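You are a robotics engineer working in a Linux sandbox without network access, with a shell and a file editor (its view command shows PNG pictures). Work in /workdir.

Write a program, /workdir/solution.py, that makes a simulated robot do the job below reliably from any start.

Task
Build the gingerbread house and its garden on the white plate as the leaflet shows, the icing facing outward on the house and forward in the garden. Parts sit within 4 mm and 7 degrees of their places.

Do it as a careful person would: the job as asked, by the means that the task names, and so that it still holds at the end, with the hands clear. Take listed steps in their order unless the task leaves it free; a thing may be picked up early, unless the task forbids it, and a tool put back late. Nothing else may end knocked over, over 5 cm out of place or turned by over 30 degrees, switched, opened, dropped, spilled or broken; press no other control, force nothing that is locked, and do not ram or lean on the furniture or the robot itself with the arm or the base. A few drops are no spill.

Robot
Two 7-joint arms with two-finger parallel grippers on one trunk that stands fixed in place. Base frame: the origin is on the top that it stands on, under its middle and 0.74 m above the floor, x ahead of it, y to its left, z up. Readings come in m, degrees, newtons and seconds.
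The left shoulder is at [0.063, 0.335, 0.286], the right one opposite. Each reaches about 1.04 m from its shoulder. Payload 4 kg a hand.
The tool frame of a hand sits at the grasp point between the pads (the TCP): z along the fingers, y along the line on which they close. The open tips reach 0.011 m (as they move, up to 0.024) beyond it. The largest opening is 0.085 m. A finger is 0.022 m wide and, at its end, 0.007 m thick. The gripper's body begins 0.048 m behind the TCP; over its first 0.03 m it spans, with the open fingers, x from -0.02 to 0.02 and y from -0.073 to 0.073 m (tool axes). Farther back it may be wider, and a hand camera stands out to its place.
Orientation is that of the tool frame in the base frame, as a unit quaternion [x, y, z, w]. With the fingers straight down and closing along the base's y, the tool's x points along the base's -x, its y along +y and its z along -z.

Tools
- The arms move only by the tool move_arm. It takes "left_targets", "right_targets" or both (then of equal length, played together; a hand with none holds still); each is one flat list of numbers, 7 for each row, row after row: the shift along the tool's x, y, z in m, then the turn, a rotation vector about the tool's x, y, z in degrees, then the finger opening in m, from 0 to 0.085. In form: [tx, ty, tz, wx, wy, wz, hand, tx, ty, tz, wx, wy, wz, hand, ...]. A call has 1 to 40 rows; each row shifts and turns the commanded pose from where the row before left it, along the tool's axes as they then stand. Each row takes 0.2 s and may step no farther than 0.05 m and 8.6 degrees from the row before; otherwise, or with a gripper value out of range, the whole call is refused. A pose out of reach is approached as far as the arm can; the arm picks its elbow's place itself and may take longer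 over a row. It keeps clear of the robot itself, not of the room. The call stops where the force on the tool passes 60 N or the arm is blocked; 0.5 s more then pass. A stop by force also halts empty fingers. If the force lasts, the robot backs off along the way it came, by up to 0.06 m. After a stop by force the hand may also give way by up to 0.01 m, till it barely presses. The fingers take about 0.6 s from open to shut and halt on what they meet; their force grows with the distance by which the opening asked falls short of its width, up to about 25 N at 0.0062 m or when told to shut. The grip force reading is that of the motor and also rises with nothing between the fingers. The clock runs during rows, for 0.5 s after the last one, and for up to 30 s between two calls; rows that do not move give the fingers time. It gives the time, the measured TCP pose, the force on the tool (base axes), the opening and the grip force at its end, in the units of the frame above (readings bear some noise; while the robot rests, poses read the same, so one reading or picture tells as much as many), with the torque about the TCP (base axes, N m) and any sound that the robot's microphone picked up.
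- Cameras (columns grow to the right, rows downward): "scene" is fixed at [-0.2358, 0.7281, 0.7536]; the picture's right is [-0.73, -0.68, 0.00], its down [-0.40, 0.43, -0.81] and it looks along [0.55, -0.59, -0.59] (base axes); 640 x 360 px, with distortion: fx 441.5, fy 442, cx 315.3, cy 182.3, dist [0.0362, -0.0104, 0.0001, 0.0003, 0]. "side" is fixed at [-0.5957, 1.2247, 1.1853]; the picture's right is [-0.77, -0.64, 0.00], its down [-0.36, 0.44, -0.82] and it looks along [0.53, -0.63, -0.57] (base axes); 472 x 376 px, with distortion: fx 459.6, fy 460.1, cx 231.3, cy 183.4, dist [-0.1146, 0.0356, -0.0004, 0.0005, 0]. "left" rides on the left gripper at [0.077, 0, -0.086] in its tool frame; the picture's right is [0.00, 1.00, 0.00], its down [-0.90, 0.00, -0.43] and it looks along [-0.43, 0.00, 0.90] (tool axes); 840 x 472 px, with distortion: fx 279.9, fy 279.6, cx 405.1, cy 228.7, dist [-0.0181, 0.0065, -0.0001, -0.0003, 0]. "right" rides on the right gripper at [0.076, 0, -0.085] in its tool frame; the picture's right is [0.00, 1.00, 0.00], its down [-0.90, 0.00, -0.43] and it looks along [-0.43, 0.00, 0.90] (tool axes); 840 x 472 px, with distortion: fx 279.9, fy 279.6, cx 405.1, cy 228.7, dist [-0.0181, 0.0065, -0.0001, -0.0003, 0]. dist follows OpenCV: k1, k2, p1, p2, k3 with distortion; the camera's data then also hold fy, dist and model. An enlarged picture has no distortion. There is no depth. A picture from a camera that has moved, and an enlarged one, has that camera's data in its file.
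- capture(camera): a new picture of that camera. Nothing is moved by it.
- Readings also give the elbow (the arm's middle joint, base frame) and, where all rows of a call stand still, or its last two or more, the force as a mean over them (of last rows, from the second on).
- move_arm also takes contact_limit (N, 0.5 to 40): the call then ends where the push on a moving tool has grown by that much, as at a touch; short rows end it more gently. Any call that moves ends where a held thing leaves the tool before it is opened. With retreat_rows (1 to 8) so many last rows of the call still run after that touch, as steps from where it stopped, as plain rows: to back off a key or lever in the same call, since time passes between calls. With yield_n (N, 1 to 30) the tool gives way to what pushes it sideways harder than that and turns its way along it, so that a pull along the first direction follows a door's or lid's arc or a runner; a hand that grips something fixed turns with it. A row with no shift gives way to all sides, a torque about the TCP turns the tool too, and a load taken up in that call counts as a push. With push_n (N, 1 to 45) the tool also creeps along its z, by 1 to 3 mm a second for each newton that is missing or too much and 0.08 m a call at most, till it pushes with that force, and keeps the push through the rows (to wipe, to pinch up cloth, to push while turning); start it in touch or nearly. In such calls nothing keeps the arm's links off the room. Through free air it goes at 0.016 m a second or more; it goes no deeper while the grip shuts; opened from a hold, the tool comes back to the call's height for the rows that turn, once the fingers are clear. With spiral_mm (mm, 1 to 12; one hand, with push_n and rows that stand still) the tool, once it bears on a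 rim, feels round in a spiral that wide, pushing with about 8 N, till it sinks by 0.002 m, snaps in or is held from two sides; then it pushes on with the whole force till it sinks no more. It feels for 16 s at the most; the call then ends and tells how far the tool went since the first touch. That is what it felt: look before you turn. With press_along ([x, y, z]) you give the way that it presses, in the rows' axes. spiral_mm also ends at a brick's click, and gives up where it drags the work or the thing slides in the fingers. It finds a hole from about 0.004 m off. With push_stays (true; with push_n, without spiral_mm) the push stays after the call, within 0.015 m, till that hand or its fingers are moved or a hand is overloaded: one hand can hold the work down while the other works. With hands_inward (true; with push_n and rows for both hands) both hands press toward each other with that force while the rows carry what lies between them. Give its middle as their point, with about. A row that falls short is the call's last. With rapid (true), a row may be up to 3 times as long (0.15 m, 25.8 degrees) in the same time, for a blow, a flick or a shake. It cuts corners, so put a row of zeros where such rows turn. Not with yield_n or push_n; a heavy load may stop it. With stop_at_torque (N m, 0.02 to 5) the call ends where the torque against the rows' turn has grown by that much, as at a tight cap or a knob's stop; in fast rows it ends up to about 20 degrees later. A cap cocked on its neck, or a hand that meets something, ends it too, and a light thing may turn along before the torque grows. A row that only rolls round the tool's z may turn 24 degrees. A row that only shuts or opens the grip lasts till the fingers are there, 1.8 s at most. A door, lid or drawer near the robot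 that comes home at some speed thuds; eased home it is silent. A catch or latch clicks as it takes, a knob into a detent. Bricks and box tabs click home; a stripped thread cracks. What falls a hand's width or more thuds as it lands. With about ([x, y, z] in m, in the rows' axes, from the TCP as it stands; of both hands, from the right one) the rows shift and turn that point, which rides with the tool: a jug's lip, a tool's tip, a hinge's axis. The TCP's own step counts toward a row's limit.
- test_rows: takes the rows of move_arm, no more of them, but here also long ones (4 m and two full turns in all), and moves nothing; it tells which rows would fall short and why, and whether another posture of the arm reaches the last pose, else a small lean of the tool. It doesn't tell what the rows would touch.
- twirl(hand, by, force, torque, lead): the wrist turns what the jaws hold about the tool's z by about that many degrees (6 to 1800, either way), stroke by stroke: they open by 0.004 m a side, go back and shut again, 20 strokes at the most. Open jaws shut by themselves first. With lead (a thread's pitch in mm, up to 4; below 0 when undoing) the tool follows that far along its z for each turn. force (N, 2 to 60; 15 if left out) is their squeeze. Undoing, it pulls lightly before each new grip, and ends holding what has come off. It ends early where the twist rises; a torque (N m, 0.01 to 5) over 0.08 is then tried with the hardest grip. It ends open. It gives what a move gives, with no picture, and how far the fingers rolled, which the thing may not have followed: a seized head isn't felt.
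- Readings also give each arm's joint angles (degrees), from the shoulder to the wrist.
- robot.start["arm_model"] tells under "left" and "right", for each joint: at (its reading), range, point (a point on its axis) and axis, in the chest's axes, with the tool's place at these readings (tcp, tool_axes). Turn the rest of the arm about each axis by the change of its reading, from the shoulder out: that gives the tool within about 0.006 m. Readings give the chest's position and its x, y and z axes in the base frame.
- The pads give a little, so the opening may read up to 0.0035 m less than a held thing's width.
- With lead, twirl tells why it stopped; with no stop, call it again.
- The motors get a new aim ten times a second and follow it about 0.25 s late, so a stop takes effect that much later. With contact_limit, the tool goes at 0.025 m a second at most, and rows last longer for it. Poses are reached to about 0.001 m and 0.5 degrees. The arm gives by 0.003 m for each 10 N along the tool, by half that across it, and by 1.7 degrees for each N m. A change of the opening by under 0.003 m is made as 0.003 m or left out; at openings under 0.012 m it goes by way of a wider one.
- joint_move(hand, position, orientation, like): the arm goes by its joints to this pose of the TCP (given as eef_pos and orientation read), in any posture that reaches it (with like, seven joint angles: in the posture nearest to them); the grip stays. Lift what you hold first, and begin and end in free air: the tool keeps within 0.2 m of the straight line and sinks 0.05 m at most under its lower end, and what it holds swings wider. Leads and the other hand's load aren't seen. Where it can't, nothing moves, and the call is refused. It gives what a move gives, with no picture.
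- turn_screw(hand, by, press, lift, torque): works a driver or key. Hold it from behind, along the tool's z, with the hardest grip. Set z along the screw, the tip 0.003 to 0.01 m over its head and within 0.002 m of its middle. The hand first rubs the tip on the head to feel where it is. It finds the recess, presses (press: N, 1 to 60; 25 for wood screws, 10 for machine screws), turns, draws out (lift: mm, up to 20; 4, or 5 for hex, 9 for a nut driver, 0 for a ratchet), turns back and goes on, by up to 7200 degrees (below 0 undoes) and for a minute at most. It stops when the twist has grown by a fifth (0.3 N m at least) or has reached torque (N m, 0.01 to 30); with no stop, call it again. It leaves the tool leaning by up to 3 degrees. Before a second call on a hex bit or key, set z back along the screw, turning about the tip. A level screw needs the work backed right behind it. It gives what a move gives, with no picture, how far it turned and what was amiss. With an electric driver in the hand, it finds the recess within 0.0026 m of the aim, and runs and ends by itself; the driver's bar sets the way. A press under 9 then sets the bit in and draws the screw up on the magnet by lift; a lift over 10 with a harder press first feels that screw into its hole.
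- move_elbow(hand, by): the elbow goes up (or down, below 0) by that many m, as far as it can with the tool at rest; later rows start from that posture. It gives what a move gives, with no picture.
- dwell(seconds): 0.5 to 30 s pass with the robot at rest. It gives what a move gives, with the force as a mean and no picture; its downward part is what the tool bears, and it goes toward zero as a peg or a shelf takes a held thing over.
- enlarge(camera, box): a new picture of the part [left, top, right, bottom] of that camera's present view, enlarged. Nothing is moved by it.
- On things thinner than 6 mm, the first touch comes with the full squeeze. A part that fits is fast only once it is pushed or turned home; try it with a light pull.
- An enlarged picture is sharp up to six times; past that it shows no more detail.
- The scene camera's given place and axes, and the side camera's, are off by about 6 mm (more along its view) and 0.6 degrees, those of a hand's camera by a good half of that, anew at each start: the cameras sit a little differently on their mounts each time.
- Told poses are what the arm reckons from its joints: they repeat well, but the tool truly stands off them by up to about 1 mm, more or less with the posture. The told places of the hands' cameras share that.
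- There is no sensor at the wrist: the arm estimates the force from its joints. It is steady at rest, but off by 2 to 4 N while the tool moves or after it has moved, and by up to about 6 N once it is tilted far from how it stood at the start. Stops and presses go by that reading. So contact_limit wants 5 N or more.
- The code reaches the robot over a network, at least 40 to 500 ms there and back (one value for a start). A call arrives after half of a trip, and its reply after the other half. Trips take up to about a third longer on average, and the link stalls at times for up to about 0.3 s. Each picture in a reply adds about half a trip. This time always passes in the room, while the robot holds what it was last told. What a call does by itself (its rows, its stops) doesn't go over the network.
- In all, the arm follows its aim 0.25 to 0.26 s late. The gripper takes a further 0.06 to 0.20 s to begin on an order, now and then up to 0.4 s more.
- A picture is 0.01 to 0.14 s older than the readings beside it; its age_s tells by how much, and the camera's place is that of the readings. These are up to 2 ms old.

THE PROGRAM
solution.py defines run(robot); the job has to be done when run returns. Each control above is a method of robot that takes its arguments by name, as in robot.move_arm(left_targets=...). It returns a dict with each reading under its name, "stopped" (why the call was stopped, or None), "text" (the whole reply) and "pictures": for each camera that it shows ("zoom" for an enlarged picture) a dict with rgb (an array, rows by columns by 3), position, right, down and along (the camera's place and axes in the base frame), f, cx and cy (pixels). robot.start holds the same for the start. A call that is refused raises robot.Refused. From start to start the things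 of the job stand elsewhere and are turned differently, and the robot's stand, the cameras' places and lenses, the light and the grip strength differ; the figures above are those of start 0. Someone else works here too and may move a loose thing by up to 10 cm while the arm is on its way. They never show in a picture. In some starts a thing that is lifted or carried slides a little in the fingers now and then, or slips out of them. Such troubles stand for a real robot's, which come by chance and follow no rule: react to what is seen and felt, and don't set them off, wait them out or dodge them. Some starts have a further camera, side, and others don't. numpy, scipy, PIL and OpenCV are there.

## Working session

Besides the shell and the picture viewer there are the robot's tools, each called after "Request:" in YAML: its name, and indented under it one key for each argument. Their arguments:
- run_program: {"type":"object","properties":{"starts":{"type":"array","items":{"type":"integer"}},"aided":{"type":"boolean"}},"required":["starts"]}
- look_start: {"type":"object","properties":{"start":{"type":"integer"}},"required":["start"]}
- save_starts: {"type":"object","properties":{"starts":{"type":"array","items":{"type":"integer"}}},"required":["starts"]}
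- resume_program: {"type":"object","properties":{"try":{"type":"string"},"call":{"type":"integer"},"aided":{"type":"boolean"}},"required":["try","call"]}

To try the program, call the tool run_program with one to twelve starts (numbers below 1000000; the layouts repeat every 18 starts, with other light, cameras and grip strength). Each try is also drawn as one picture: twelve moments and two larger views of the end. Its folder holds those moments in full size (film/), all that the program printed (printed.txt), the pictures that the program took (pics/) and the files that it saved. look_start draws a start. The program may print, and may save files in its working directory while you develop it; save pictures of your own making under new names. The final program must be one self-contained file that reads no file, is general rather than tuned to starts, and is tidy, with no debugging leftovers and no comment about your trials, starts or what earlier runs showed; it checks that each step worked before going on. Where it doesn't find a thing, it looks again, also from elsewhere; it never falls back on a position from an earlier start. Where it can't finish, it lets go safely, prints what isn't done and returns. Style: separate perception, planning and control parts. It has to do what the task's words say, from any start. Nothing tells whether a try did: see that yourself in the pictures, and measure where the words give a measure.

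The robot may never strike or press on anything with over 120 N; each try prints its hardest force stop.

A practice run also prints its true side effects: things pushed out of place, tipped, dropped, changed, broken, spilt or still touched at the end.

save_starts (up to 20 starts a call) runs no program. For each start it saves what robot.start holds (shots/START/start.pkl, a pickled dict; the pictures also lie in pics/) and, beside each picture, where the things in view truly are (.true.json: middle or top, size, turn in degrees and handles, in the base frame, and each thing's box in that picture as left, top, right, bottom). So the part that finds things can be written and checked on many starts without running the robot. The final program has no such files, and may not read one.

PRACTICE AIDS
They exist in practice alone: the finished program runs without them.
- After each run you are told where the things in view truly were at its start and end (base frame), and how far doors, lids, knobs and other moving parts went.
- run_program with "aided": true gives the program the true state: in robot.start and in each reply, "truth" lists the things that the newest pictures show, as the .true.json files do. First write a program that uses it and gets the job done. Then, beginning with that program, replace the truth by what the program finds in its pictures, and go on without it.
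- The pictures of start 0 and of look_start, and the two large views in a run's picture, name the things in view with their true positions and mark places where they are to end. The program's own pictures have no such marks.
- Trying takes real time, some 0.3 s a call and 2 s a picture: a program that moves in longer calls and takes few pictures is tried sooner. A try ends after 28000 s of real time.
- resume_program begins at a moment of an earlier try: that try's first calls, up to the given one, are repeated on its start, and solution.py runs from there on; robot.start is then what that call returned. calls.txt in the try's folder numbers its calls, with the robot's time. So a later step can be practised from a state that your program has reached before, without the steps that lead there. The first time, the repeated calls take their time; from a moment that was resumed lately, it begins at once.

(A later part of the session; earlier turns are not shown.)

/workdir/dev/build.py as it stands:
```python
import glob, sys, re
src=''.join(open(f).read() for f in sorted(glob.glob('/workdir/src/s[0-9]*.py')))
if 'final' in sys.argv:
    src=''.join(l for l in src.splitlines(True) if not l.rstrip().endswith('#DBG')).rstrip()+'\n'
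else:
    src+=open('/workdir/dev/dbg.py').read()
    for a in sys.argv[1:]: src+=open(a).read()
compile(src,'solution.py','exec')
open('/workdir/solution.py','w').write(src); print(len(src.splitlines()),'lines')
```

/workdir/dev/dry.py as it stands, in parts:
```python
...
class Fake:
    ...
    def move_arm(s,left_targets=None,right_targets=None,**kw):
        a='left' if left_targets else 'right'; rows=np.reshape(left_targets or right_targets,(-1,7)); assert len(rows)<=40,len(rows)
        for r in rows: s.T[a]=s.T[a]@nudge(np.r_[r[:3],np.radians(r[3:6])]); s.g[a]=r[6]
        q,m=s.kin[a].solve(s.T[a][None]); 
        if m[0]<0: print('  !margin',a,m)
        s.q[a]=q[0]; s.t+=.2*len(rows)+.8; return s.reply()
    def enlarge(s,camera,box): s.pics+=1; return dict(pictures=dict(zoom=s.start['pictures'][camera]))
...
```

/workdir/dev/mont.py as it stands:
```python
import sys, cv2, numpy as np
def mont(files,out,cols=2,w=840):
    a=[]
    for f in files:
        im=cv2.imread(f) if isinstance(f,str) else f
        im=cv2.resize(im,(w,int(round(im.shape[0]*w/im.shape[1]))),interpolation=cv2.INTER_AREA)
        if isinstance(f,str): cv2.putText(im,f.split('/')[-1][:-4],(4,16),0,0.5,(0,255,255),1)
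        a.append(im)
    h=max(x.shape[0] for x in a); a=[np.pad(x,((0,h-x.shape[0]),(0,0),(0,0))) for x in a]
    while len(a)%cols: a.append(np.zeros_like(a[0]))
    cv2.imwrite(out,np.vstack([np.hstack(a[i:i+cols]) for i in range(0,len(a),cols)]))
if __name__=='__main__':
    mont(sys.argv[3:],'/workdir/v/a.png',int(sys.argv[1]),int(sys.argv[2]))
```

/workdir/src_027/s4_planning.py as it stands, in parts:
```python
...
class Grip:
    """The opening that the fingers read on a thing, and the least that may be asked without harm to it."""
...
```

```bash
cd /workdir && ls runs/027_start99 | head -20; sed -n '395,420p' runs/027_start99/calls.txt | cut -c1-260; python3 dev/mont.py 2 800 runs/027_start99/k117_pick.jpg runs/027_start99/k118_pick.jpg runs/027_start99/k120_view.jpg runs/027_start99/k121_view.jpg
```

```text
calls.txt
film
film.png
k001_view.jpg
k001_view.pkl
k002_view.jpg
k002_view.pkl
k003_view.jpg
k003_view.pkl
k004_view.jpg
k004_view.pkl
k005_view.jpg
k005_view.pkl
k006_view.jpg
k006_view.pkl
k007_view.jpg
k007_view.pkl
k008_view.jpg
k008_view.pkl
k009_view.jpg
395 771.5 s enlarge
396 774.6 s joint_move
397 777.2 s joint_move
398 779.3 s move_arm
399 780.4 s joint_move
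400 785.2 s joint_move
401 785.7 s enlarge
402 787.7 s move_arm
403 788.1 s enlarge
404 789.6 s move_arm
405 791.9 s move_arm
406 793.6 s move_arm
407 795.7 s move_arm
408 798.3 s move_arm
409 800.0 s move_arm
410 802.1 s move_arm
411 804.3 s move_arm
412 806.5 s move_arm
413 808.6 s move_arm
414 810.8 s move_arm
415 813.0 s move_arm
416 815.1 s move_arm
417 816.6 s move_arm
418 818.5 s move_arm
419 819.9 s move_arm
420 822.1 s move_arm
```

View /workdir/v/a.png

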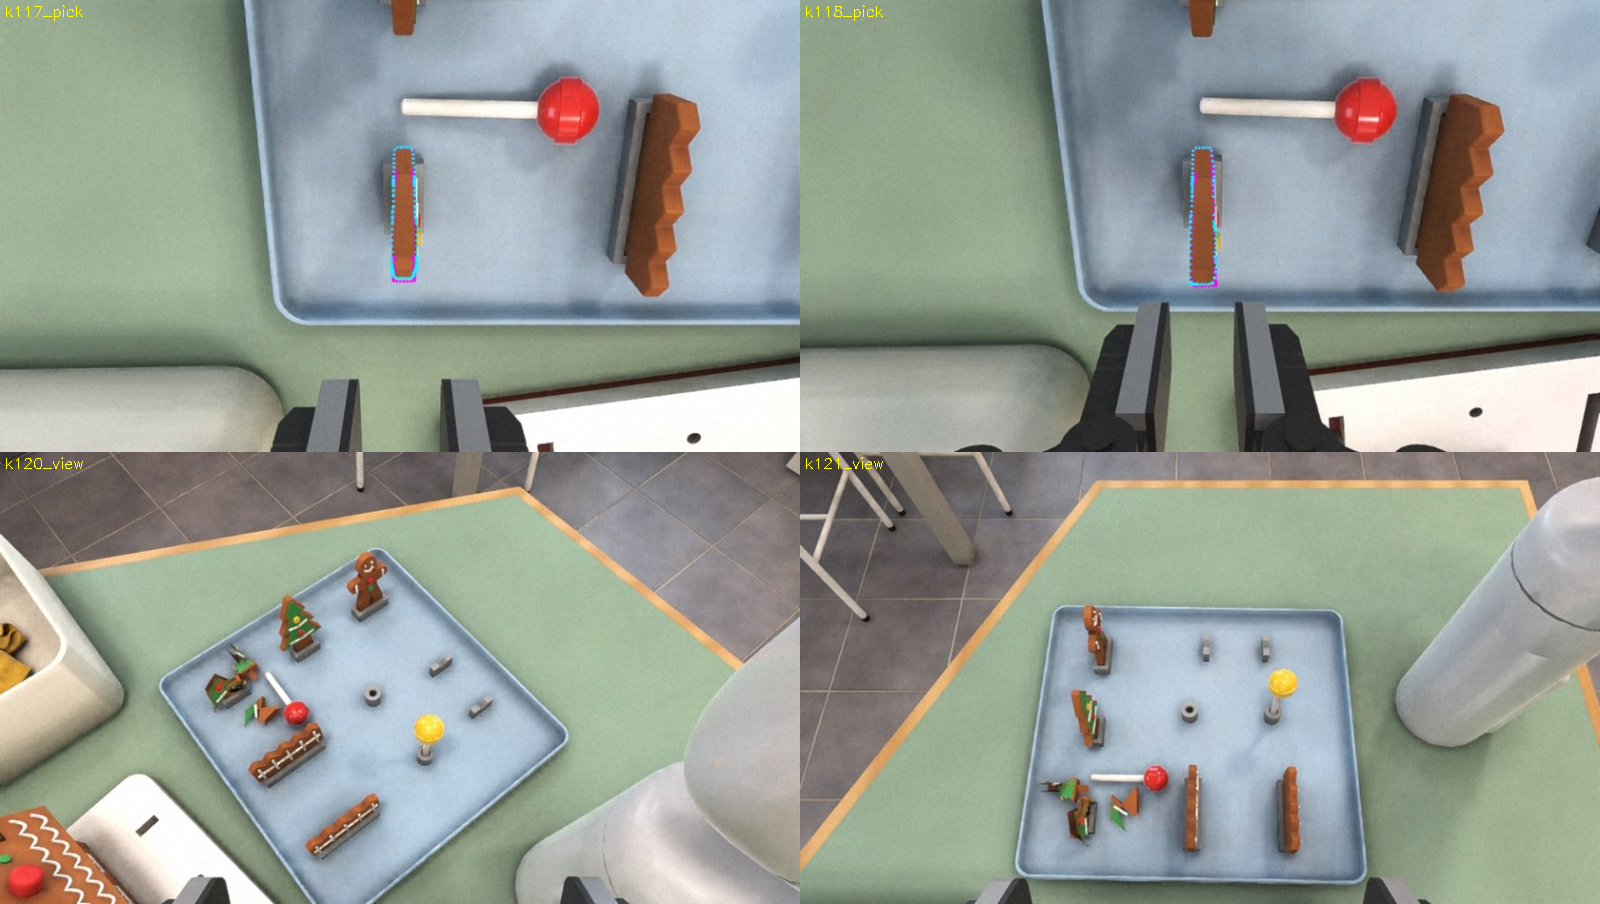

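```bash
cd /workdir && cat > solution.py <<'EOF'
import numpy as np, cv2
def run(robot):
    def shot(name):
        r = robot.enlarge(camera="right", box=[335, 235, 475, 314+40])
        cv2.imwrite(name + ".png", np.asarray(r["pictures"]["zoom"]["rgb"])[..., ::-1].astype(np.uint8))
    s = robot.start
    print("start", s["right_finger_gap"], s["right_gripper_force"], s["right_ft_force"], s["right_eef_pos"], s["right_orientation"])
    print([ (t.get("name"), t.get("middle"), t.get("turn")) for t in s.get("truth", []) if "tree" in str(t.get("name"))])
    shot("t0")
    for i, a in enumerate([0.0075, 0.0075, 0.0068]):
        rows = [[0, 0, 0, 0, 0, 0, o] for o in (a + 0.005, a + 0.005, a, a)]
        r = robot.move_arm(right_targets=np.ravel(rows).tolist())
        print(a, r["text"][:700])
        print([t for t in r.get("truth", []) if "tree" in str(t.get("name"))])
        shot("t%d" % (i + 1))
EOF
```

```text
(no output)
```

Request:
resume_program:
  try: "027_start99"
  call: 407
  aided: true

```text
start 99: the program ran to its end; ended at 805 s after 7 calls; force stops 0; side effects: gb tree0 is still touched; picture: runs/028_start99/film.png
truly, at the start (base frame, m): building plate middle [0.275, 0.008, 0.008], turned -82.0 degrees; door gable middle [0.368, 0.384, 0.063], turned -90.0 degrees; window gable middle [0.443, 0.384, 0.063], turned -90.0 degrees; side wall biscuit middle [0.299, 0.384, 0.037], turned -90.0 degrees; side wall biscuit middle [0.234, 0.384, 0.037], turned -90.0 degrees; biscuit tree middle [0.403, -0.212, 0.043], turned -91.0 degrees; biscuit tree middle [0.401, -0.297, 0.043], turned -91.0 degrees; gingerbread man middle [0.4, -0.382, 0.04], turned -91.0 degrees; biscuit fence middle [0.224, -0.214, 0.026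], turned -91.0 degrees; biscuit fence middle [0.309, -0.215, 0.026], turned -91.0 degrees; roof biscuit middle [0.411, 0.249, 0.016], turned -90.0 degrees; roof biscuit middle [0.267, 0.249, 0.016], turned -90.0 degrees; candy stick middle [0.266, -0.39, 0.021], turned -91.0 degrees; red lollipop middle [0.369, -0.26, 0.014], turned -77.0 degrees; yellow lollipop middle [0.232, -0.314, 0.042], turned -91.0 degrees; yellow t-shirt middle [0.589, 0.03, 0.04], its own corners (two of the hem, then the upper outer ends) [[0.508, 0.035, 0.007], [0.584, 0.053, 0.006], [0.605, -0.068, 0.006], [0.528, 0.103, 0.008]], the middle of its top edge [0.681, -0.023, 0.007], 17% lying open
truly, at the end (base frame, m): building plate middle [0.275, 0.008, 0.008], turned -82.0 degrees; door gable middle [0.255, 0.005, 0.063], turned -82.0 degrees; window gable middle [0.35, 0.018, 0.063], turned 98.0 degrees; side wall biscuit middle [0.309, -0.035, 0.037], turned 8.0 degrees; side wall biscuit middle [0.296, 0.058, 0.037], turned -172.0 degrees; biscuit tree middle [0.402, -0.212, 0.043], turned -89.0 degrees; biscuit tree middle [0.401, -0.297, 0.043], turned -91.0 degrees; gingerbread man middle [0.4, -0.382, 0.04], turned -91.0 degrees; biscuit fence middle [0.224, -0.213, 0.026], turned -91.0 degrees; biscuit fence middle [0.309, -0.215, 0.026], turned -91.0 degrees; roof biscuit middle [0.297, 0.049, 0.099], turned -82.0 degrees; roof biscuit middle [0.308, -0.026, 0.099], turned 98.0 degrees; candy stick middle [0.302, 0.012, 0.126], turned -82.0 degrees; red lollipop middle [0.368, -0.246, 0.014], turned 17.0 degrees; yellow lollipop middle [0.232, -0.313, 0.042], turned -91.0 degrees; blue biscuit tray middle [0.307, -0.295, 0.01], turned -91.0 degrees
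.78, -2.5, 1.85]
right_torque: [0.27, 0.11, 0.21]
right_finger_gap: 0.0067
right_gripper_force: 1.1
right_joint angles: [20.0, 27.5, 1.4, 119.8, -1.2, 32.9, -107.0]
right_elbow: [0.2452, -0.268, 0.659]
right jo
[{'name': 'biscuit tree', 'centre': [0.402, -0.212, 0.043], 'size': [0.048, 0.01, 0.076], 'yaw': -89.0, 'tilt': 1, 'foot_top_z': [0.005, 0.081]}, {'name': 'biscuit tree', 'centre': [0.401, -0.297, 0.043], 'size': [0.048, 0.01, 0.076], 'yaw': -91.0, 'tilt': 0, 'foot_top_z': [0.005, 0.081]}]
0.0075 time: 801.4
left_eef_pos: [0.3475, 0.5298, 0.4227]
left_orientation: [0.802, 0.598, -0.001, 0.0]
left_ft_force: [1.2, 0.6, -0.5]
left_mean force: [1.17, 0.59, -0.51]
left_torque: [-0.07, 0.2, -0.04]
left_finger_gap: 0.0853
left_gripper_force: 0.1
left_joint angles: [-30.2, 4.9, 5.5, 80.1, -0.5, 95.1, -37.8]
left_elbow: [0.0891, 0.353, 0.7051]
right_eef_pos: [0.4034, -0.2105, 0.0848]
right_orientation: [0.712, -0.702, -0.001, 0.002]
right_ft_force: [0.5, -2.3, 1.7]
right_mean force: [0.52, -2.27, 1.66]
right_torque: [0.28, 0.12, 0.21]
right_finger_gap: 0.008
right_gripper_force: 0.1
right_joint angles: [20.0, 27.5, 1.4, 119.8, -1.2, 32.9, -107.0]
right_elbow: [0.2452, -0.268, 0.659]
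right joi
[{'name': 'biscuit tree', 'centre': [0.403, -0.212, 0.043], 'size': [0.048, 0.01, 0.076], 'yaw': -90.0, 'tilt': 0, 'foot_top_z': [0.005, 0.081]}, {'name': 'biscuit tree', 'centre': [0.401, -0.297, 0.043], 'size': [0.048, 0.01, 0.076], 'yaw': -91.0, 'tilt': 0, 'foot_top_z': [0.005, 0.081]}]
0.0068 time: 804.0
left_eef_pos: [0.3475, 0.5298, 0.4227]
left_orientation: [0.802, 0.598, -0.001, 0.0]
left_ft_force: [1.2, 0.6, -0.5]
left_mean force: [1.19, 0.59, -0.48]
left_torque: [-0.05, 0.2, -0.03]
left_finger_gap: 0.0853
left_gripper_force: 0.1
left_joint angles: [-30.2, 4.9, 5.5, 80.1, -0.5, 95.1, -37.8]
left_elbow: [0.0891, 0.353, 0.7051]
right_eef_pos: [0.4035, -0.2104, 0.0849]
right_orientation: [0.712, -0.702, 0.0, 0.001]
right_ft_force: [0.7, -2.3, 1.7]
right_mean force: [0.57, -2.3, 1.71]
right_torque: [0.29, 0.09, 0.21]
right_finger_gap: 0.0071
right_gripper_force: 2.5
right_joint angles: [20.0, 27.5, 1.4, 119.8, -1.2, 32.8, -107.0]
right_elbow: [0.2452, -0.268, 0.659]
right joints
[{'name': 'biscuit tree', 'centre': [0.402, -0.212, 0.043], 'size': [0.048, 0.01, 0.076], 'yaw': -89.0, 'tilt': 1, 'foot_top_z': [0.005, 0.081]}, {'name': 'biscuit tree', 'centre': [0.401, -0.297, 0.043], 'size': [0.048, 0.01, 0.076], 'yaw': -91.0, 'tilt': 0, 'foot_top_z': [0.005, 0.081]}]
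```

```bash
cd /workdir && cat > solution.py <<'EOF'
import numpy as np
def run(robot):
    out = open("log.txt", "w")
    t = robot.start["time"]
    for i in range(120):
        a = 0.0075
        rows = [[0, 0, 0, 0, 0, 0, o] for o in (a + 0.005, a + 0.005, a, a)]
        r = robot.move_arm(right_targets=np.ravel(rows).tolist())
        print(i, round(r["time"] - t, 1), r["right_finger_gap"], r["right_gripper_force"], r["right_ft_force"], file=out, flush=True)
        t = r["time"]
        if r["right_gripper_force"] > 8 or "crack" in r["text"]:
            print(i, r["text"][-600:])
            break
EOF
```

```text
(no output)
```

Request:
resume_program:
  try: "027_start99"
  call: 407

```text
start 99: the program ran to its end; ended at 798 s after 1 calls; force stops 0; side effects: gb tree0 broken; bit~0/1 is still touched; picture: runs/029_start99/film.png
truly, at the start (base frame, m): building plate middle [0.275, 0.008, 0.008], turned -82.0 degrees; door gable middle [0.368, 0.384, 0.063], turned -90.0 degrees; window gable middle [0.443, 0.384, 0.063], turned -90.0 degrees; side wall biscuit middle [0.299, 0.384, 0.037], turned -90.0 degrees; side wall biscuit middle [0.234, 0.384, 0.037], turned -90.0 degrees; biscuit tree middle [0.403, -0.212, 0.043], turned -91.0 degrees; biscuit tree middle [0.401, -0.297, 0.043], turned -91.0 degrees; gingerbread man middle [0.4, -0.382, 0.04], turned -91.0 degrees; biscuit fence middle [0.224, -0.214, 0.026], turned -91.0 degrees; biscuit fence middle [0.309, -0.215, 0.026], turned -91.0 degrees; roof biscuit middle [0.411, 0.249, 0.016], turned -90.0 degrees; roof biscuit middle [0.267, 0.249, 0.016], turned -90.0 degrees; candy stick middle [0.266, -0.39, 0.021], turned -91.0 degrees; red lollipop middle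 [0.369, -0.26, 0.014], turned -77.0 degrees; yellow lollipop middle [0.232, -0.314, 0.042], turned -91.0 degrees; yellow t-shirt middle [0.589, 0.03, 0.04], its own corners (two of the hem, then the upper outer ends) [[0.508, 0.035, 0.007], [0.584, 0.053, 0.006], [0.605, -0.068, 0.006], [0.528, 0.103, 0.008]], the middle of its top edge [0.681, -0.023, 0.007], 17% lying open
truly, at the end (base frame, m): building plate middle [0.275, 0.008, 0.008], turned -82.0 degrees; door gable middle [0.255, 0.005, 0.063], turned -82.0 degrees; window gable middle [0.35, 0.018, 0.063], turned 98.0 degrees; side wall biscuit middle [0.309, -0.035, 0.037], turned 8.0 degrees; side wall biscuit middle [0.296, 0.058, 0.037], turned -172.0 degrees; biscuit tree middle [9.296, -8.702, -60.702], turned -89.0 degrees; biscuit tree middle [0.401, -0.297, 0.043], turned -91.0 degrees; gingerbread man middle [0.4, -0.382, 0.04], turned -91.0 degrees; biscuit fence middle [0.224, -0.213, 0.026], turned -91.0 degrees; biscuit fence middle [0.309, -0.215, 0.026], turned -91.0 degrees; roof biscuit middle [0.297, 0.049, 0.099], turned -82.0 degrees; roof biscuit middle [0.308, -0.026, 0.099], turned 98.0 degrees; candy stick middle [0.302, 0.012, 0.126], turned -82.0 degrees; red lollipop middle [0.368, -0.246, 0.014], turned 18.0 degrees; yellow lollipop middle [0.232, -0.313, 0.042], turned -91.0 degrees; blue biscuit tray middle [0.308, -0.295, 0.01], turned -91.0 degrees
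0 .2, 4.9, 5.5, 80.1, -0.5, 95.1, -37.8]
left_elbow: [0.0891, 0.353, 0.7051]
right_eef_pos: [0.4035, -0.2105, 0.0847]
right_orientation: [0.712, -0.702, -0.001, 0.002]
right_ft_force: [1.3, -2.6, 2.1]
right_mean force: [1.06, -2.62, 2.02]
right_torque: [0.35, 0.23, 0.22]
right_finger_gap: 0.0105
right_gripper_force: 17.3
right_joint angles: [20.0, 27.6, 1.4, 119.8, -1.2, 32.9, -107.0]
right_elbow: [0.2452, -0.268, 0.659]
right joints allow a turn about the tool's z of: [130.0, -350.0]
chest position: [0.0, -0.0, 0.2857]
chest axes: [[1.0, 0.0, 0.0], [0.0, 1.0, 0.0], [0.0, 0.0, 1.0]]
heard: crash
```

```bash
cd /workdir; cat > solution.py <<'EOF'
import numpy as np, time
def run(robot):
    out = open("log.txt", "w")
    t = robot.start["time"]
    rng = np.random.default_rng(1)
    for i in range(200):
        time.sleep(0.05 + 0.1 * rng.random())
        a = 0.0075
        rows = [[0, 0, 0, 0, 0, 0, o] for o in (a + 0.005, a + 0.005, a, a)]
        r = robot.move_arm(right_targets=np.ravel(rows).tolist())
        print(i, round(r["time"] - t, 1), r["right_finger_gap"], r["right_gripper_force"], r["right_ft_force"], file=out, flush=True)
        t = r["time"]
        if r["right_gripper_force"] > 8 or "crash" in r["text"]:
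            print("broke", i)
            break
EOF
```

```text
(no output)
```

Request:
resume_program:
  try: "027_start99"
  call: 407

```text
start 99: the program ran to its end; ended at 799 s after 1 calls; force stops 0; side effects: gb tree0 broken; bit~0/6 is still touched; picture: runs/030_start99/film.png
truly, at the start (base frame, m): building plate middle [0.275, 0.008, 0.008], turned -82.0 degrees; door gable middle [0.368, 0.384, 0.063], turned -90.0 degrees; window gable middle [0.443, 0.384, 0.063], turned -90.0 degrees; side wall biscuit middle [0.299, 0.384, 0.037], turned -90.0 degrees; side wall biscuit middle [0.234, 0.384, 0.037], turned -90.0 degrees; biscuit tree middle [0.403, -0.212, 0.043], turned -91.0 degrees; biscuit tree middle [0.401, -0.297, 0.043], turned -91.0 degrees; gingerbread man middle [0.4, -0.382, 0.04], turned -91.0 degrees; biscuit fence middle [0.224, -0.214, 0.026], turned -91.0 degrees; biscuit fence middle [0.309, -0.215, 0.026], turned -91.0 degrees; roof biscuit middle [0.411, 0.249, 0.016], turned -90.0 degrees; roof biscuit middle [0.267, 0.249, 0.016], turned -90.0 degrees; candy stick middle [0.266, -0.39, 0.021], turned -91.0 degrees; red lollipop middle [0.369, -0.26, 0.014], turned -77.0 degrees; yellow lollipop middle [0.232, -0.314, 0.042], turned -91.0 degrees; yellow t-shirt middle [0.589, 0.03, 0.04], its own corners (two of the hem, then the upper outer ends) [[0.508, 0.035, 0.007], [0.584, 0.053, 0.006], [0.605, -0.068, 0.006], [0.528, 0.103, 0.008]], the middle of its top edge [0.681, -0.023, 0.007], 17% lying open
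truly, at the end (base frame, m): building plate middle [0.275, 0.008, 0.008], turned -82.0 degrees; door gable middle [0.255, 0.005, 0.063], turned -82.0 degrees; window gable middle [0.35, 0.018, 0.063], turned 98.0 degrees; side wall biscuit middle [0.309, -0.035, 0.037], turned 8.0 degrees; side wall biscuit middle [0.296, 0.058, 0.037], turned -172.0 degrees; biscuit tree middle [9.296, -8.702, -60.702], turned -89.0 degrees; biscuit tree middle [0.401, -0.297, 0.043], turned -91.0 degrees; gingerbread man middle [0.4, -0.382, 0.04], turned -91.0 degrees; biscuit fence middle [0.224, -0.213, 0.026], turned -91.0 degrees; biscuit fence middle [0.309, -0.215, 0.026], turned -91.0 degrees; roof biscuit middle [0.297, 0.049, 0.099], turned -82.0 degrees; roof biscuit middle [0.308, -0.026, 0.099], turned 98.0 degrees; candy stick middle [0.302, 0.012, 0.126], turned -82.0 degrees; red lollipop middle [0.366, -0.248, 0.014], turned -45.0 degrees; yellow lollipop middle [0.232, -0.313, 0.042], turned -91.0 degrees; blue biscuit tray middle [0.308, -0.295, 0.01], turned -91.0 degrees
broke 0
```

```bash
cd /workdir && d=$(ls -d runs/*_start99 | tail -1); wc -l $d/log.txt; awk '{printf "%s/%.1f/%s  ", $2, $3*1000, $4}' $d/log.txt | cut -c1-1500
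```

```text
1 runs/030_start99/log.txt
2.7/12.8/17.5  
```

```bash
cd /workdir && cat > solution.py <<'EOF'
import numpy as np, time
def run(robot):
    out = open("log.txt", "w")
    t = robot.start["time"]
    for i in range(200):
        a = 0.0075 if i else 0.0100
        rows = [[0, 0, 0, 0, 0, 0, o] for o in (a + 0.005, a + 0.005, a, a)]
        r = robot.move_arm(right_targets=np.ravel(rows).tolist())
        print(i, round(r["time"] - t, 1), r["right_finger_gap"], r["right_gripper_force"], r["right_ft_force"], file=out, flush=True)
        t = r["time"]
        if r["right_gripper_force"] > 8 or "crash" in r["text"]:
            print("broke", i)
            break
EOF
```

```text
(no output)
```

Request:
resume_program:
  try: "027_start99"
  call: 407

```text
start 99: the program ran to its end; ended at 1228 s after 200 calls; force stops 0; side effects: none; picture: runs/031_start99/film.png
truly, at the start (base frame, m): building plate middle [0.275, 0.008, 0.008], turned -82.0 degrees; door gable middle [0.368, 0.384, 0.063], turned -90.0 degrees; window gable middle [0.443, 0.384, 0.063], turned -90.0 degrees; side wall biscuit middle [0.299, 0.384, 0.037], turned -90.0 degrees; side wall biscuit middle [0.234, 0.384, 0.037], turned -90.0 degrees; biscuit tree middle [0.403, -0.212, 0.043], turned -91.0 degrees; biscuit tree middle [0.401, -0.297, 0.043], turned -91.0 degrees; gingerbread man middle [0.4, -0.382, 0.04], turned -91.0 degrees; biscuit fence middle [0.224, -0.214, 0.026], turned -91.0 degrees; biscuit fence middle [0.309, -0.215, 0.026], turned -91.0 degrees; roof biscuit middle [0.411, 0.249, 0.016], turned -90.0 degrees; roof biscuit middle [0.267, 0.249, 0.016], turned -90.0 degrees; candy stick middle [0.266, -0.39, 0.021],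 turned -91.0 degrees; red lollipop middle [0.369, -0.26, 0.014], turned -77.0 degrees; yellow lollipop middle [0.232, -0.314, 0.042], turned -91.0 degrees; yellow t-shirt middle [0.589, 0.03, 0.04], its own corners (two of the hem, then the upper outer ends) [[0.508, 0.035, 0.007], [0.584, 0.053, 0.006], [0.605, -0.068, 0.006], [0.528, 0.103, 0.008]], the middle of its top edge [0.681, -0.023, 0.007], 17% lying open
truly, at the end (base frame, m): building plate middle [0.275, 0.008, 0.008], turned -82.0 degrees; door gable middle [0.255, 0.005, 0.063], turned -82.0 degrees; window gable middle [0.35, 0.018, 0.063], turned 98.0 degrees; side wall biscuit middle [0.309, -0.035, 0.037], turned 8.0 degrees; side wall biscuit middle [0.296, 0.058, 0.037], turned -172.0 degrees; biscuit tree middle [0.403, -0.211, 0.043], turned -89.0 degrees; biscuit tree middle [0.401, -0.297, 0.043], turned -91.0 degrees; gingerbread man middle [0.399, -0.382, 0.04], turned -91.0 degrees; biscuit fence middle [0.224, -0.213, 0.026], turned -91.0 degrees; biscuit fence middle [0.309, -0.215, 0.026], turned -91.0 degrees; roof biscuit middle [0.297, 0.049, 0.099], turned -82.0 degrees; roof biscuit middle [0.308, -0.026, 0.099], turned 98.0 degrees; candy stick middle [0.302, 0.012, 0.126], turned -82.0 degrees; red lollipop middle [0.368, -0.246, 0.014], turned 17.0 degrees; yellow lollipop middle [0.232, -0.313, 0.042], turned -91.0 degrees; blue biscuit tray middle [0.307, -0.295, 0.01], turned -91.0 degrees
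```

```bash
cd /workdir && d=$(ls -d runs/*_start99 | tail -1); wc -l $d/log.txt; awk '{printf "%s/%.1f/%s  ", $2, $3*1000, $4}' $d/log.txt | cut -c1-1500
```

```text
200 runs/031_start99/log.txt
2.1/10.5/0.0  1.9/7.1/1.1  2.3/8.0/0.1  2.2/8.0/0.0  2.2/8.0/0.1  2.1/8.4/0.0  2.2/7.1/0.4  2.1/8.0/0.1  2.1/6.7/1.2  2.2/8.0/0.0  2.1/8.0/0.0  2.1/8.0/0.0  2.1/8.0/0.1  2.4/7.6/0.1  2.2/7.6/0.1  2.1/7.1/0.2  2.3/6.7/1.2  2.1/8.0/0.0  2.2/8.0/0.1  2.2/8.0/0.0  2.1/8.0/0.2  2.1/8.0/0.1  2.2/8.0/0.1  2.2/7.6/0.1  2.1/7.6/0.0  2.1/7.1/0.0  2.2/8.4/0.0  2.1/7.1/0.1  2.2/8.0/0.1  2.1/8.4/0.1  2.2/7.1/0.3  2.0/8.0/0.0  2.2/8.4/0.0  2.2/7.1/1.0  2.1/8.0/0.1  2.2/8.0/0.0  2.2/8.0/0.1  2.1/8.0/0.1  2.2/8.0/0.1  2.2/8.4/0.1  2.2/6.7/0.4  2.0/8.0/0.1  2.2/8.0/0.1  2.1/8.0/0.1  2.1/8.0/0.0  2.3/8.0/0.0  2.2/6.7/1.0  2.1/8.0/0.0  2.1/8.0/0.0  2.1/8.0/0.0  2.2/7.6/0.0  2.2/7.6/0.1  2.2/7.1/0.1  2.1/6.7/0.2  2.6/8.0/0.0  2.1/8.0/0.0  2.1/8.4/0.1  2.1/6.7/1.1  2.2/8.0/0.1  2.1/8.0/0.0  2.1/8.0/0.1  2.1/8.4/0.0  2.2/7.1/1.0  2.1/8.0/0.1  2.1/8.0/0.0  2.2/8.0/0.1  2.1/8.4/0.0  2.1/7.1/0.7  2.2/8.0/0.0  2.1/8.0/0.0  2.2/8.4/0.0  2.3/7.1/0.6  2.1/8.4/0.0  2.1/7.1/1.2  2.2/8.0/0.0  2.4/8.0/0.0  2.2/8.0/0.1  2.2/8.4/0.1  2.1/7.1/1.1  2.3/8.0/0.0  2.2/8.4/0.1  2.1/6.7/0.1  2.1/8.0/0.1  2.6/8.0/0.1  2.1/8.4/0.0  2.2/6.7/0.3  2.2/8.0/0.0  2.1/8.0/0.0  2.2/8.4/0.0  2.3/6.7/1.0  2.1/8.0/0.2  2.1/8.0/0.0  2.1/8.0/0.1  1.8/8.0/0.2  2.2/8.4/0.0  2.5/6.7/0.3  2.1/8.0/0.0  2.3/8.0/0.0  2.1/8.4/0.0  2.2/6.7/0.9  2.2/8.0/0.1  2.1/8.0/0.0  2.1/8.0/0.1  2.2/8.0/0.1  2.1/6.7/1.3  2.1/8.0/0.0  2.2/8.0/0.1  2.2/8.0/0.0  2.6/7.6/0.0  2.1/7.6/0.0  2.1/7.1/0.1  1.8/6.7/1.1  2.3/8.0/0.0  2.1/8.0/0.1  2.2/8.0/0.1  2.1/
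```

```bash
cd /workdir && cat > dev/exp99.py <<'EOF'
import numpy as np, time
FIRST = %s
def run(robot):
    out = open("log.txt", "w")
    t = robot.start["time"]
    def cycle(rows, tag):
        nonlocal t
        r = robot.move_arm(right_targets=np.ravel(rows).tolist())
        print(tag, round(r["time"] - t, 1), r["right_finger_gap"], r["right_gripper_force"], r["right_ft_force"], r["right_orientation"], file=out, flush=True)
        t = r["time"]
        if r["right_gripper_force"] > 8 or "crash" in r["text"]:
            print("broke", tag)
            return True
    def rows(a, first=(0,) * 6, wide=0.005):
        return [[*first, a + wide]] + [[0, 0, 0, 0, 0, 0, o] for o in (a + wide, a, a)]
    if cycle(rows(0.0075, FIRST), "first"):
        return
    yaw = FIRST[5]
    for i in range(150):
        new = 0.0 if i %% 2 else 3.5
        r = robot.move_arm(right_targets=[0, 0, 0, 0, 0, 0, 0.014, 0, 0, 0, 0, 0, new - yaw, 0.014])
        yaw, t = new, r["time"]
        if cycle(rows(0.0068), i):
            return
EOF
python3 - <<'EOF'
open('/workdir/solution.py','w').write(open('/workdir/dev/exp99.py').read() % "(0,0,0,0,0,2.0)")
EOF
```

```text
(no output)
```

Request:
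resume_program:
  try: "027_start99"
  call: 407

```text
start 99: the program ran to its end; ended at 1141 s after 173 calls; force stops 0; side effects: gb tree0 is still touched; picture: runs/032_start99/film.png
truly, at the start (base frame, m): building plate middle [0.275, 0.008, 0.008], turned -82.0 degrees; door gable middle [0.368, 0.384, 0.063], turned -90.0 degrees; window gable middle [0.443, 0.384, 0.063], turned -90.0 degrees; side wall biscuit middle [0.299, 0.384, 0.037], turned -90.0 degrees; side wall biscuit middle [0.234, 0.384, 0.037], turned -90.0 degrees; biscuit tree middle [0.403, -0.212, 0.043], turned -91.0 degrees; biscuit tree middle [0.401, -0.297, 0.043], turned -91.0 degrees; gingerbread man middle [0.4, -0.382, 0.04], turned -91.0 degrees; biscuit fence middle [0.224, -0.214, 0.026], turned -91.0 degrees; biscuit fence middle [0.309, -0.215, 0.026], turned -91.0 degrees; roof biscuit middle [0.411, 0.249, 0.016], turned -90.0 degrees; roof biscuit middle [0.267, 0.249, 0.016], turned -90.0 degrees; candy stick middle [0.266, -0.39, 0.021], turned -91.0 degrees; red lollipop middle [0.369, -0.26, 0.014], turned -77.0 degrees; yellow lollipop middle [0.232, -0.314, 0.042], turned -91.0 degrees; yellow t-shirt middle [0.589, 0.03, 0.04], its own corners (two of the hem, then the upper outer ends) [[0.508, 0.035, 0.007], [0.584, 0.053, 0.006], [0.605, -0.068, 0.006], [0.528, 0.103, 0.008]], the middle of its top edge [0.681, -0.023, 0.007], 17% lying open
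truly, at the end (base frame, m): building plate middle [0.275, 0.008, 0.008], turned -82.0 degrees; door gable middle [0.255, 0.005, 0.063], turned -82.0 degrees; window gable middle [0.35, 0.018, 0.063], turned 98.0 degrees; side wall biscuit middle [0.309, -0.035, 0.037], turned 8.0 degrees; side wall biscuit middle [0.296, 0.058, 0.037], turned -172.0 degrees; biscuit tree middle [0.402, -0.211, 0.043], turned -89.0 degrees; biscuit tree middle [0.401, -0.297, 0.043], turned -91.0 degrees; gingerbread man middle [0.399, -0.382, 0.04], turned -91.0 degrees; biscuit fence middle [0.224, -0.213, 0.026], turned -91.0 degrees; biscuit fence middle [0.309, -0.215, 0.026], turned -91.0 degrees; roof biscuit middle [0.297, 0.049, 0.099], turned -82.0 degrees; roof biscuit middle [0.308, -0.026, 0.099], turned 98.0 degrees; candy stick middle [0.302, 0.012, 0.126], turned -82.0 degrees; red lollipop middle [0.368, -0.246, 0.014], turned 16.0 degrees; yellow lollipop middle [0.232, -0.313, 0.042], turned -91.0 degrees; blue biscuit tray middle [0.307, -0.295, 0.01], turned -91.0 degrees
broke 85
```

```bash
cd /workdir && d=$(ls -d runs/*_start99 | tail -1); wc -l $d/log.txt; head -3 $d/log.txt; awk '{printf "%s/%.1f/%s  ", $2, $3*1000, $4}' $d/log.txt | cut -c1-1000
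```

```text
87 runs/032_start99/log.txt
first 2.0 0.0071 0.8 [0.5, -2.8, 2.1] [-0.699, 0.715, 0.001, -0.001]
0 2.8 0.0071 2.3 [2.0, -2.0, 1.7] [-0.688, 0.725, 0.0, 0.0]
1 2.3 0.0071 0.1 [0.1, -2.2, 1.4] [0.71, -0.704, -0.001, 0.001]
2.0/7.1/0.8  2.8/7.1/2.3  2.3/7.1/0.1  1.7/6.7/0.5  2.7/6.7/1.6  2.5/6.7/0.5  1.8/7.1/2.6  2.4/7.6/0.0  2.2/6.7/0.9  2.3/7.1/0.0  2.0/7.1/2.3  2.6/7.1/1.9  6.5/7.1/0.5  1.8/6.7/2.5  2.5/7.1/2.7  2.6/7.6/0.1  2.5/7.6/0.1  2.3/6.7/2.4  2.3/6.7/0.7  2.6/6.7/2.2  2.0/7.1/0.0  1.8/6.7/1.6  2.5/7.1/2.1  2.7/7.1/3.4  2.5/6.7/2.3  6.5/6.7/0.2  1.7/6.7/2.2  2.4/6.7/0.4  1.9/6.7/2.5  2.3/7.1/3.0  2.8/7.1/3.3  2.4/6.7/0.6  1.7/6.7/2.7  2.6/6.7/0.2  1.8/7.1/2.5  2.3/6.7/2.6  2.4/6.7/0.2  2.0/6.7/1.9  2.4/6.7/2.3  2.2/6.7/1.0  2.5/6.7/2.5  2.6/6.7/0.3  1.9/7.1/2.5  2.3/7.6/0.0  1.9/7.1/0.1  1.7/7.1/0.9  2.4/7.1/1.7  2.9/6.7/1.8  2.6/7.1/3.1  2.5/7.1/2.7  2.5/7.1/2.7  2.5/6.7/0.1  2.7/6.7/1.2  2.3/7.6/0.1  2.3/7.1/0.6  2.4/6.7/2.4  2.5/7.1/2.5  2.5/6.7/2.6  2.5/7.1/2.8  2.4/6.7/1.8  2.3/6.7/2.0  2.5/7.1/3.0  2.6/7.1/2.6  2.5/7.1/3.0  2.5/7.1/3.0  2.5/6.7/2.3  2.8/6.7/0.1  1.7/6.7/1.6  1.9/6.7/1.3  2.4/6.7/2.0  2.7/7.1/2.1  2.7/6.7/2.5  2.3/7.1/0.1  1.7/6.7/0.8  2.6/7.1/0.0  1.7/6.7/2.0  2.5/7.6/0.0 
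```

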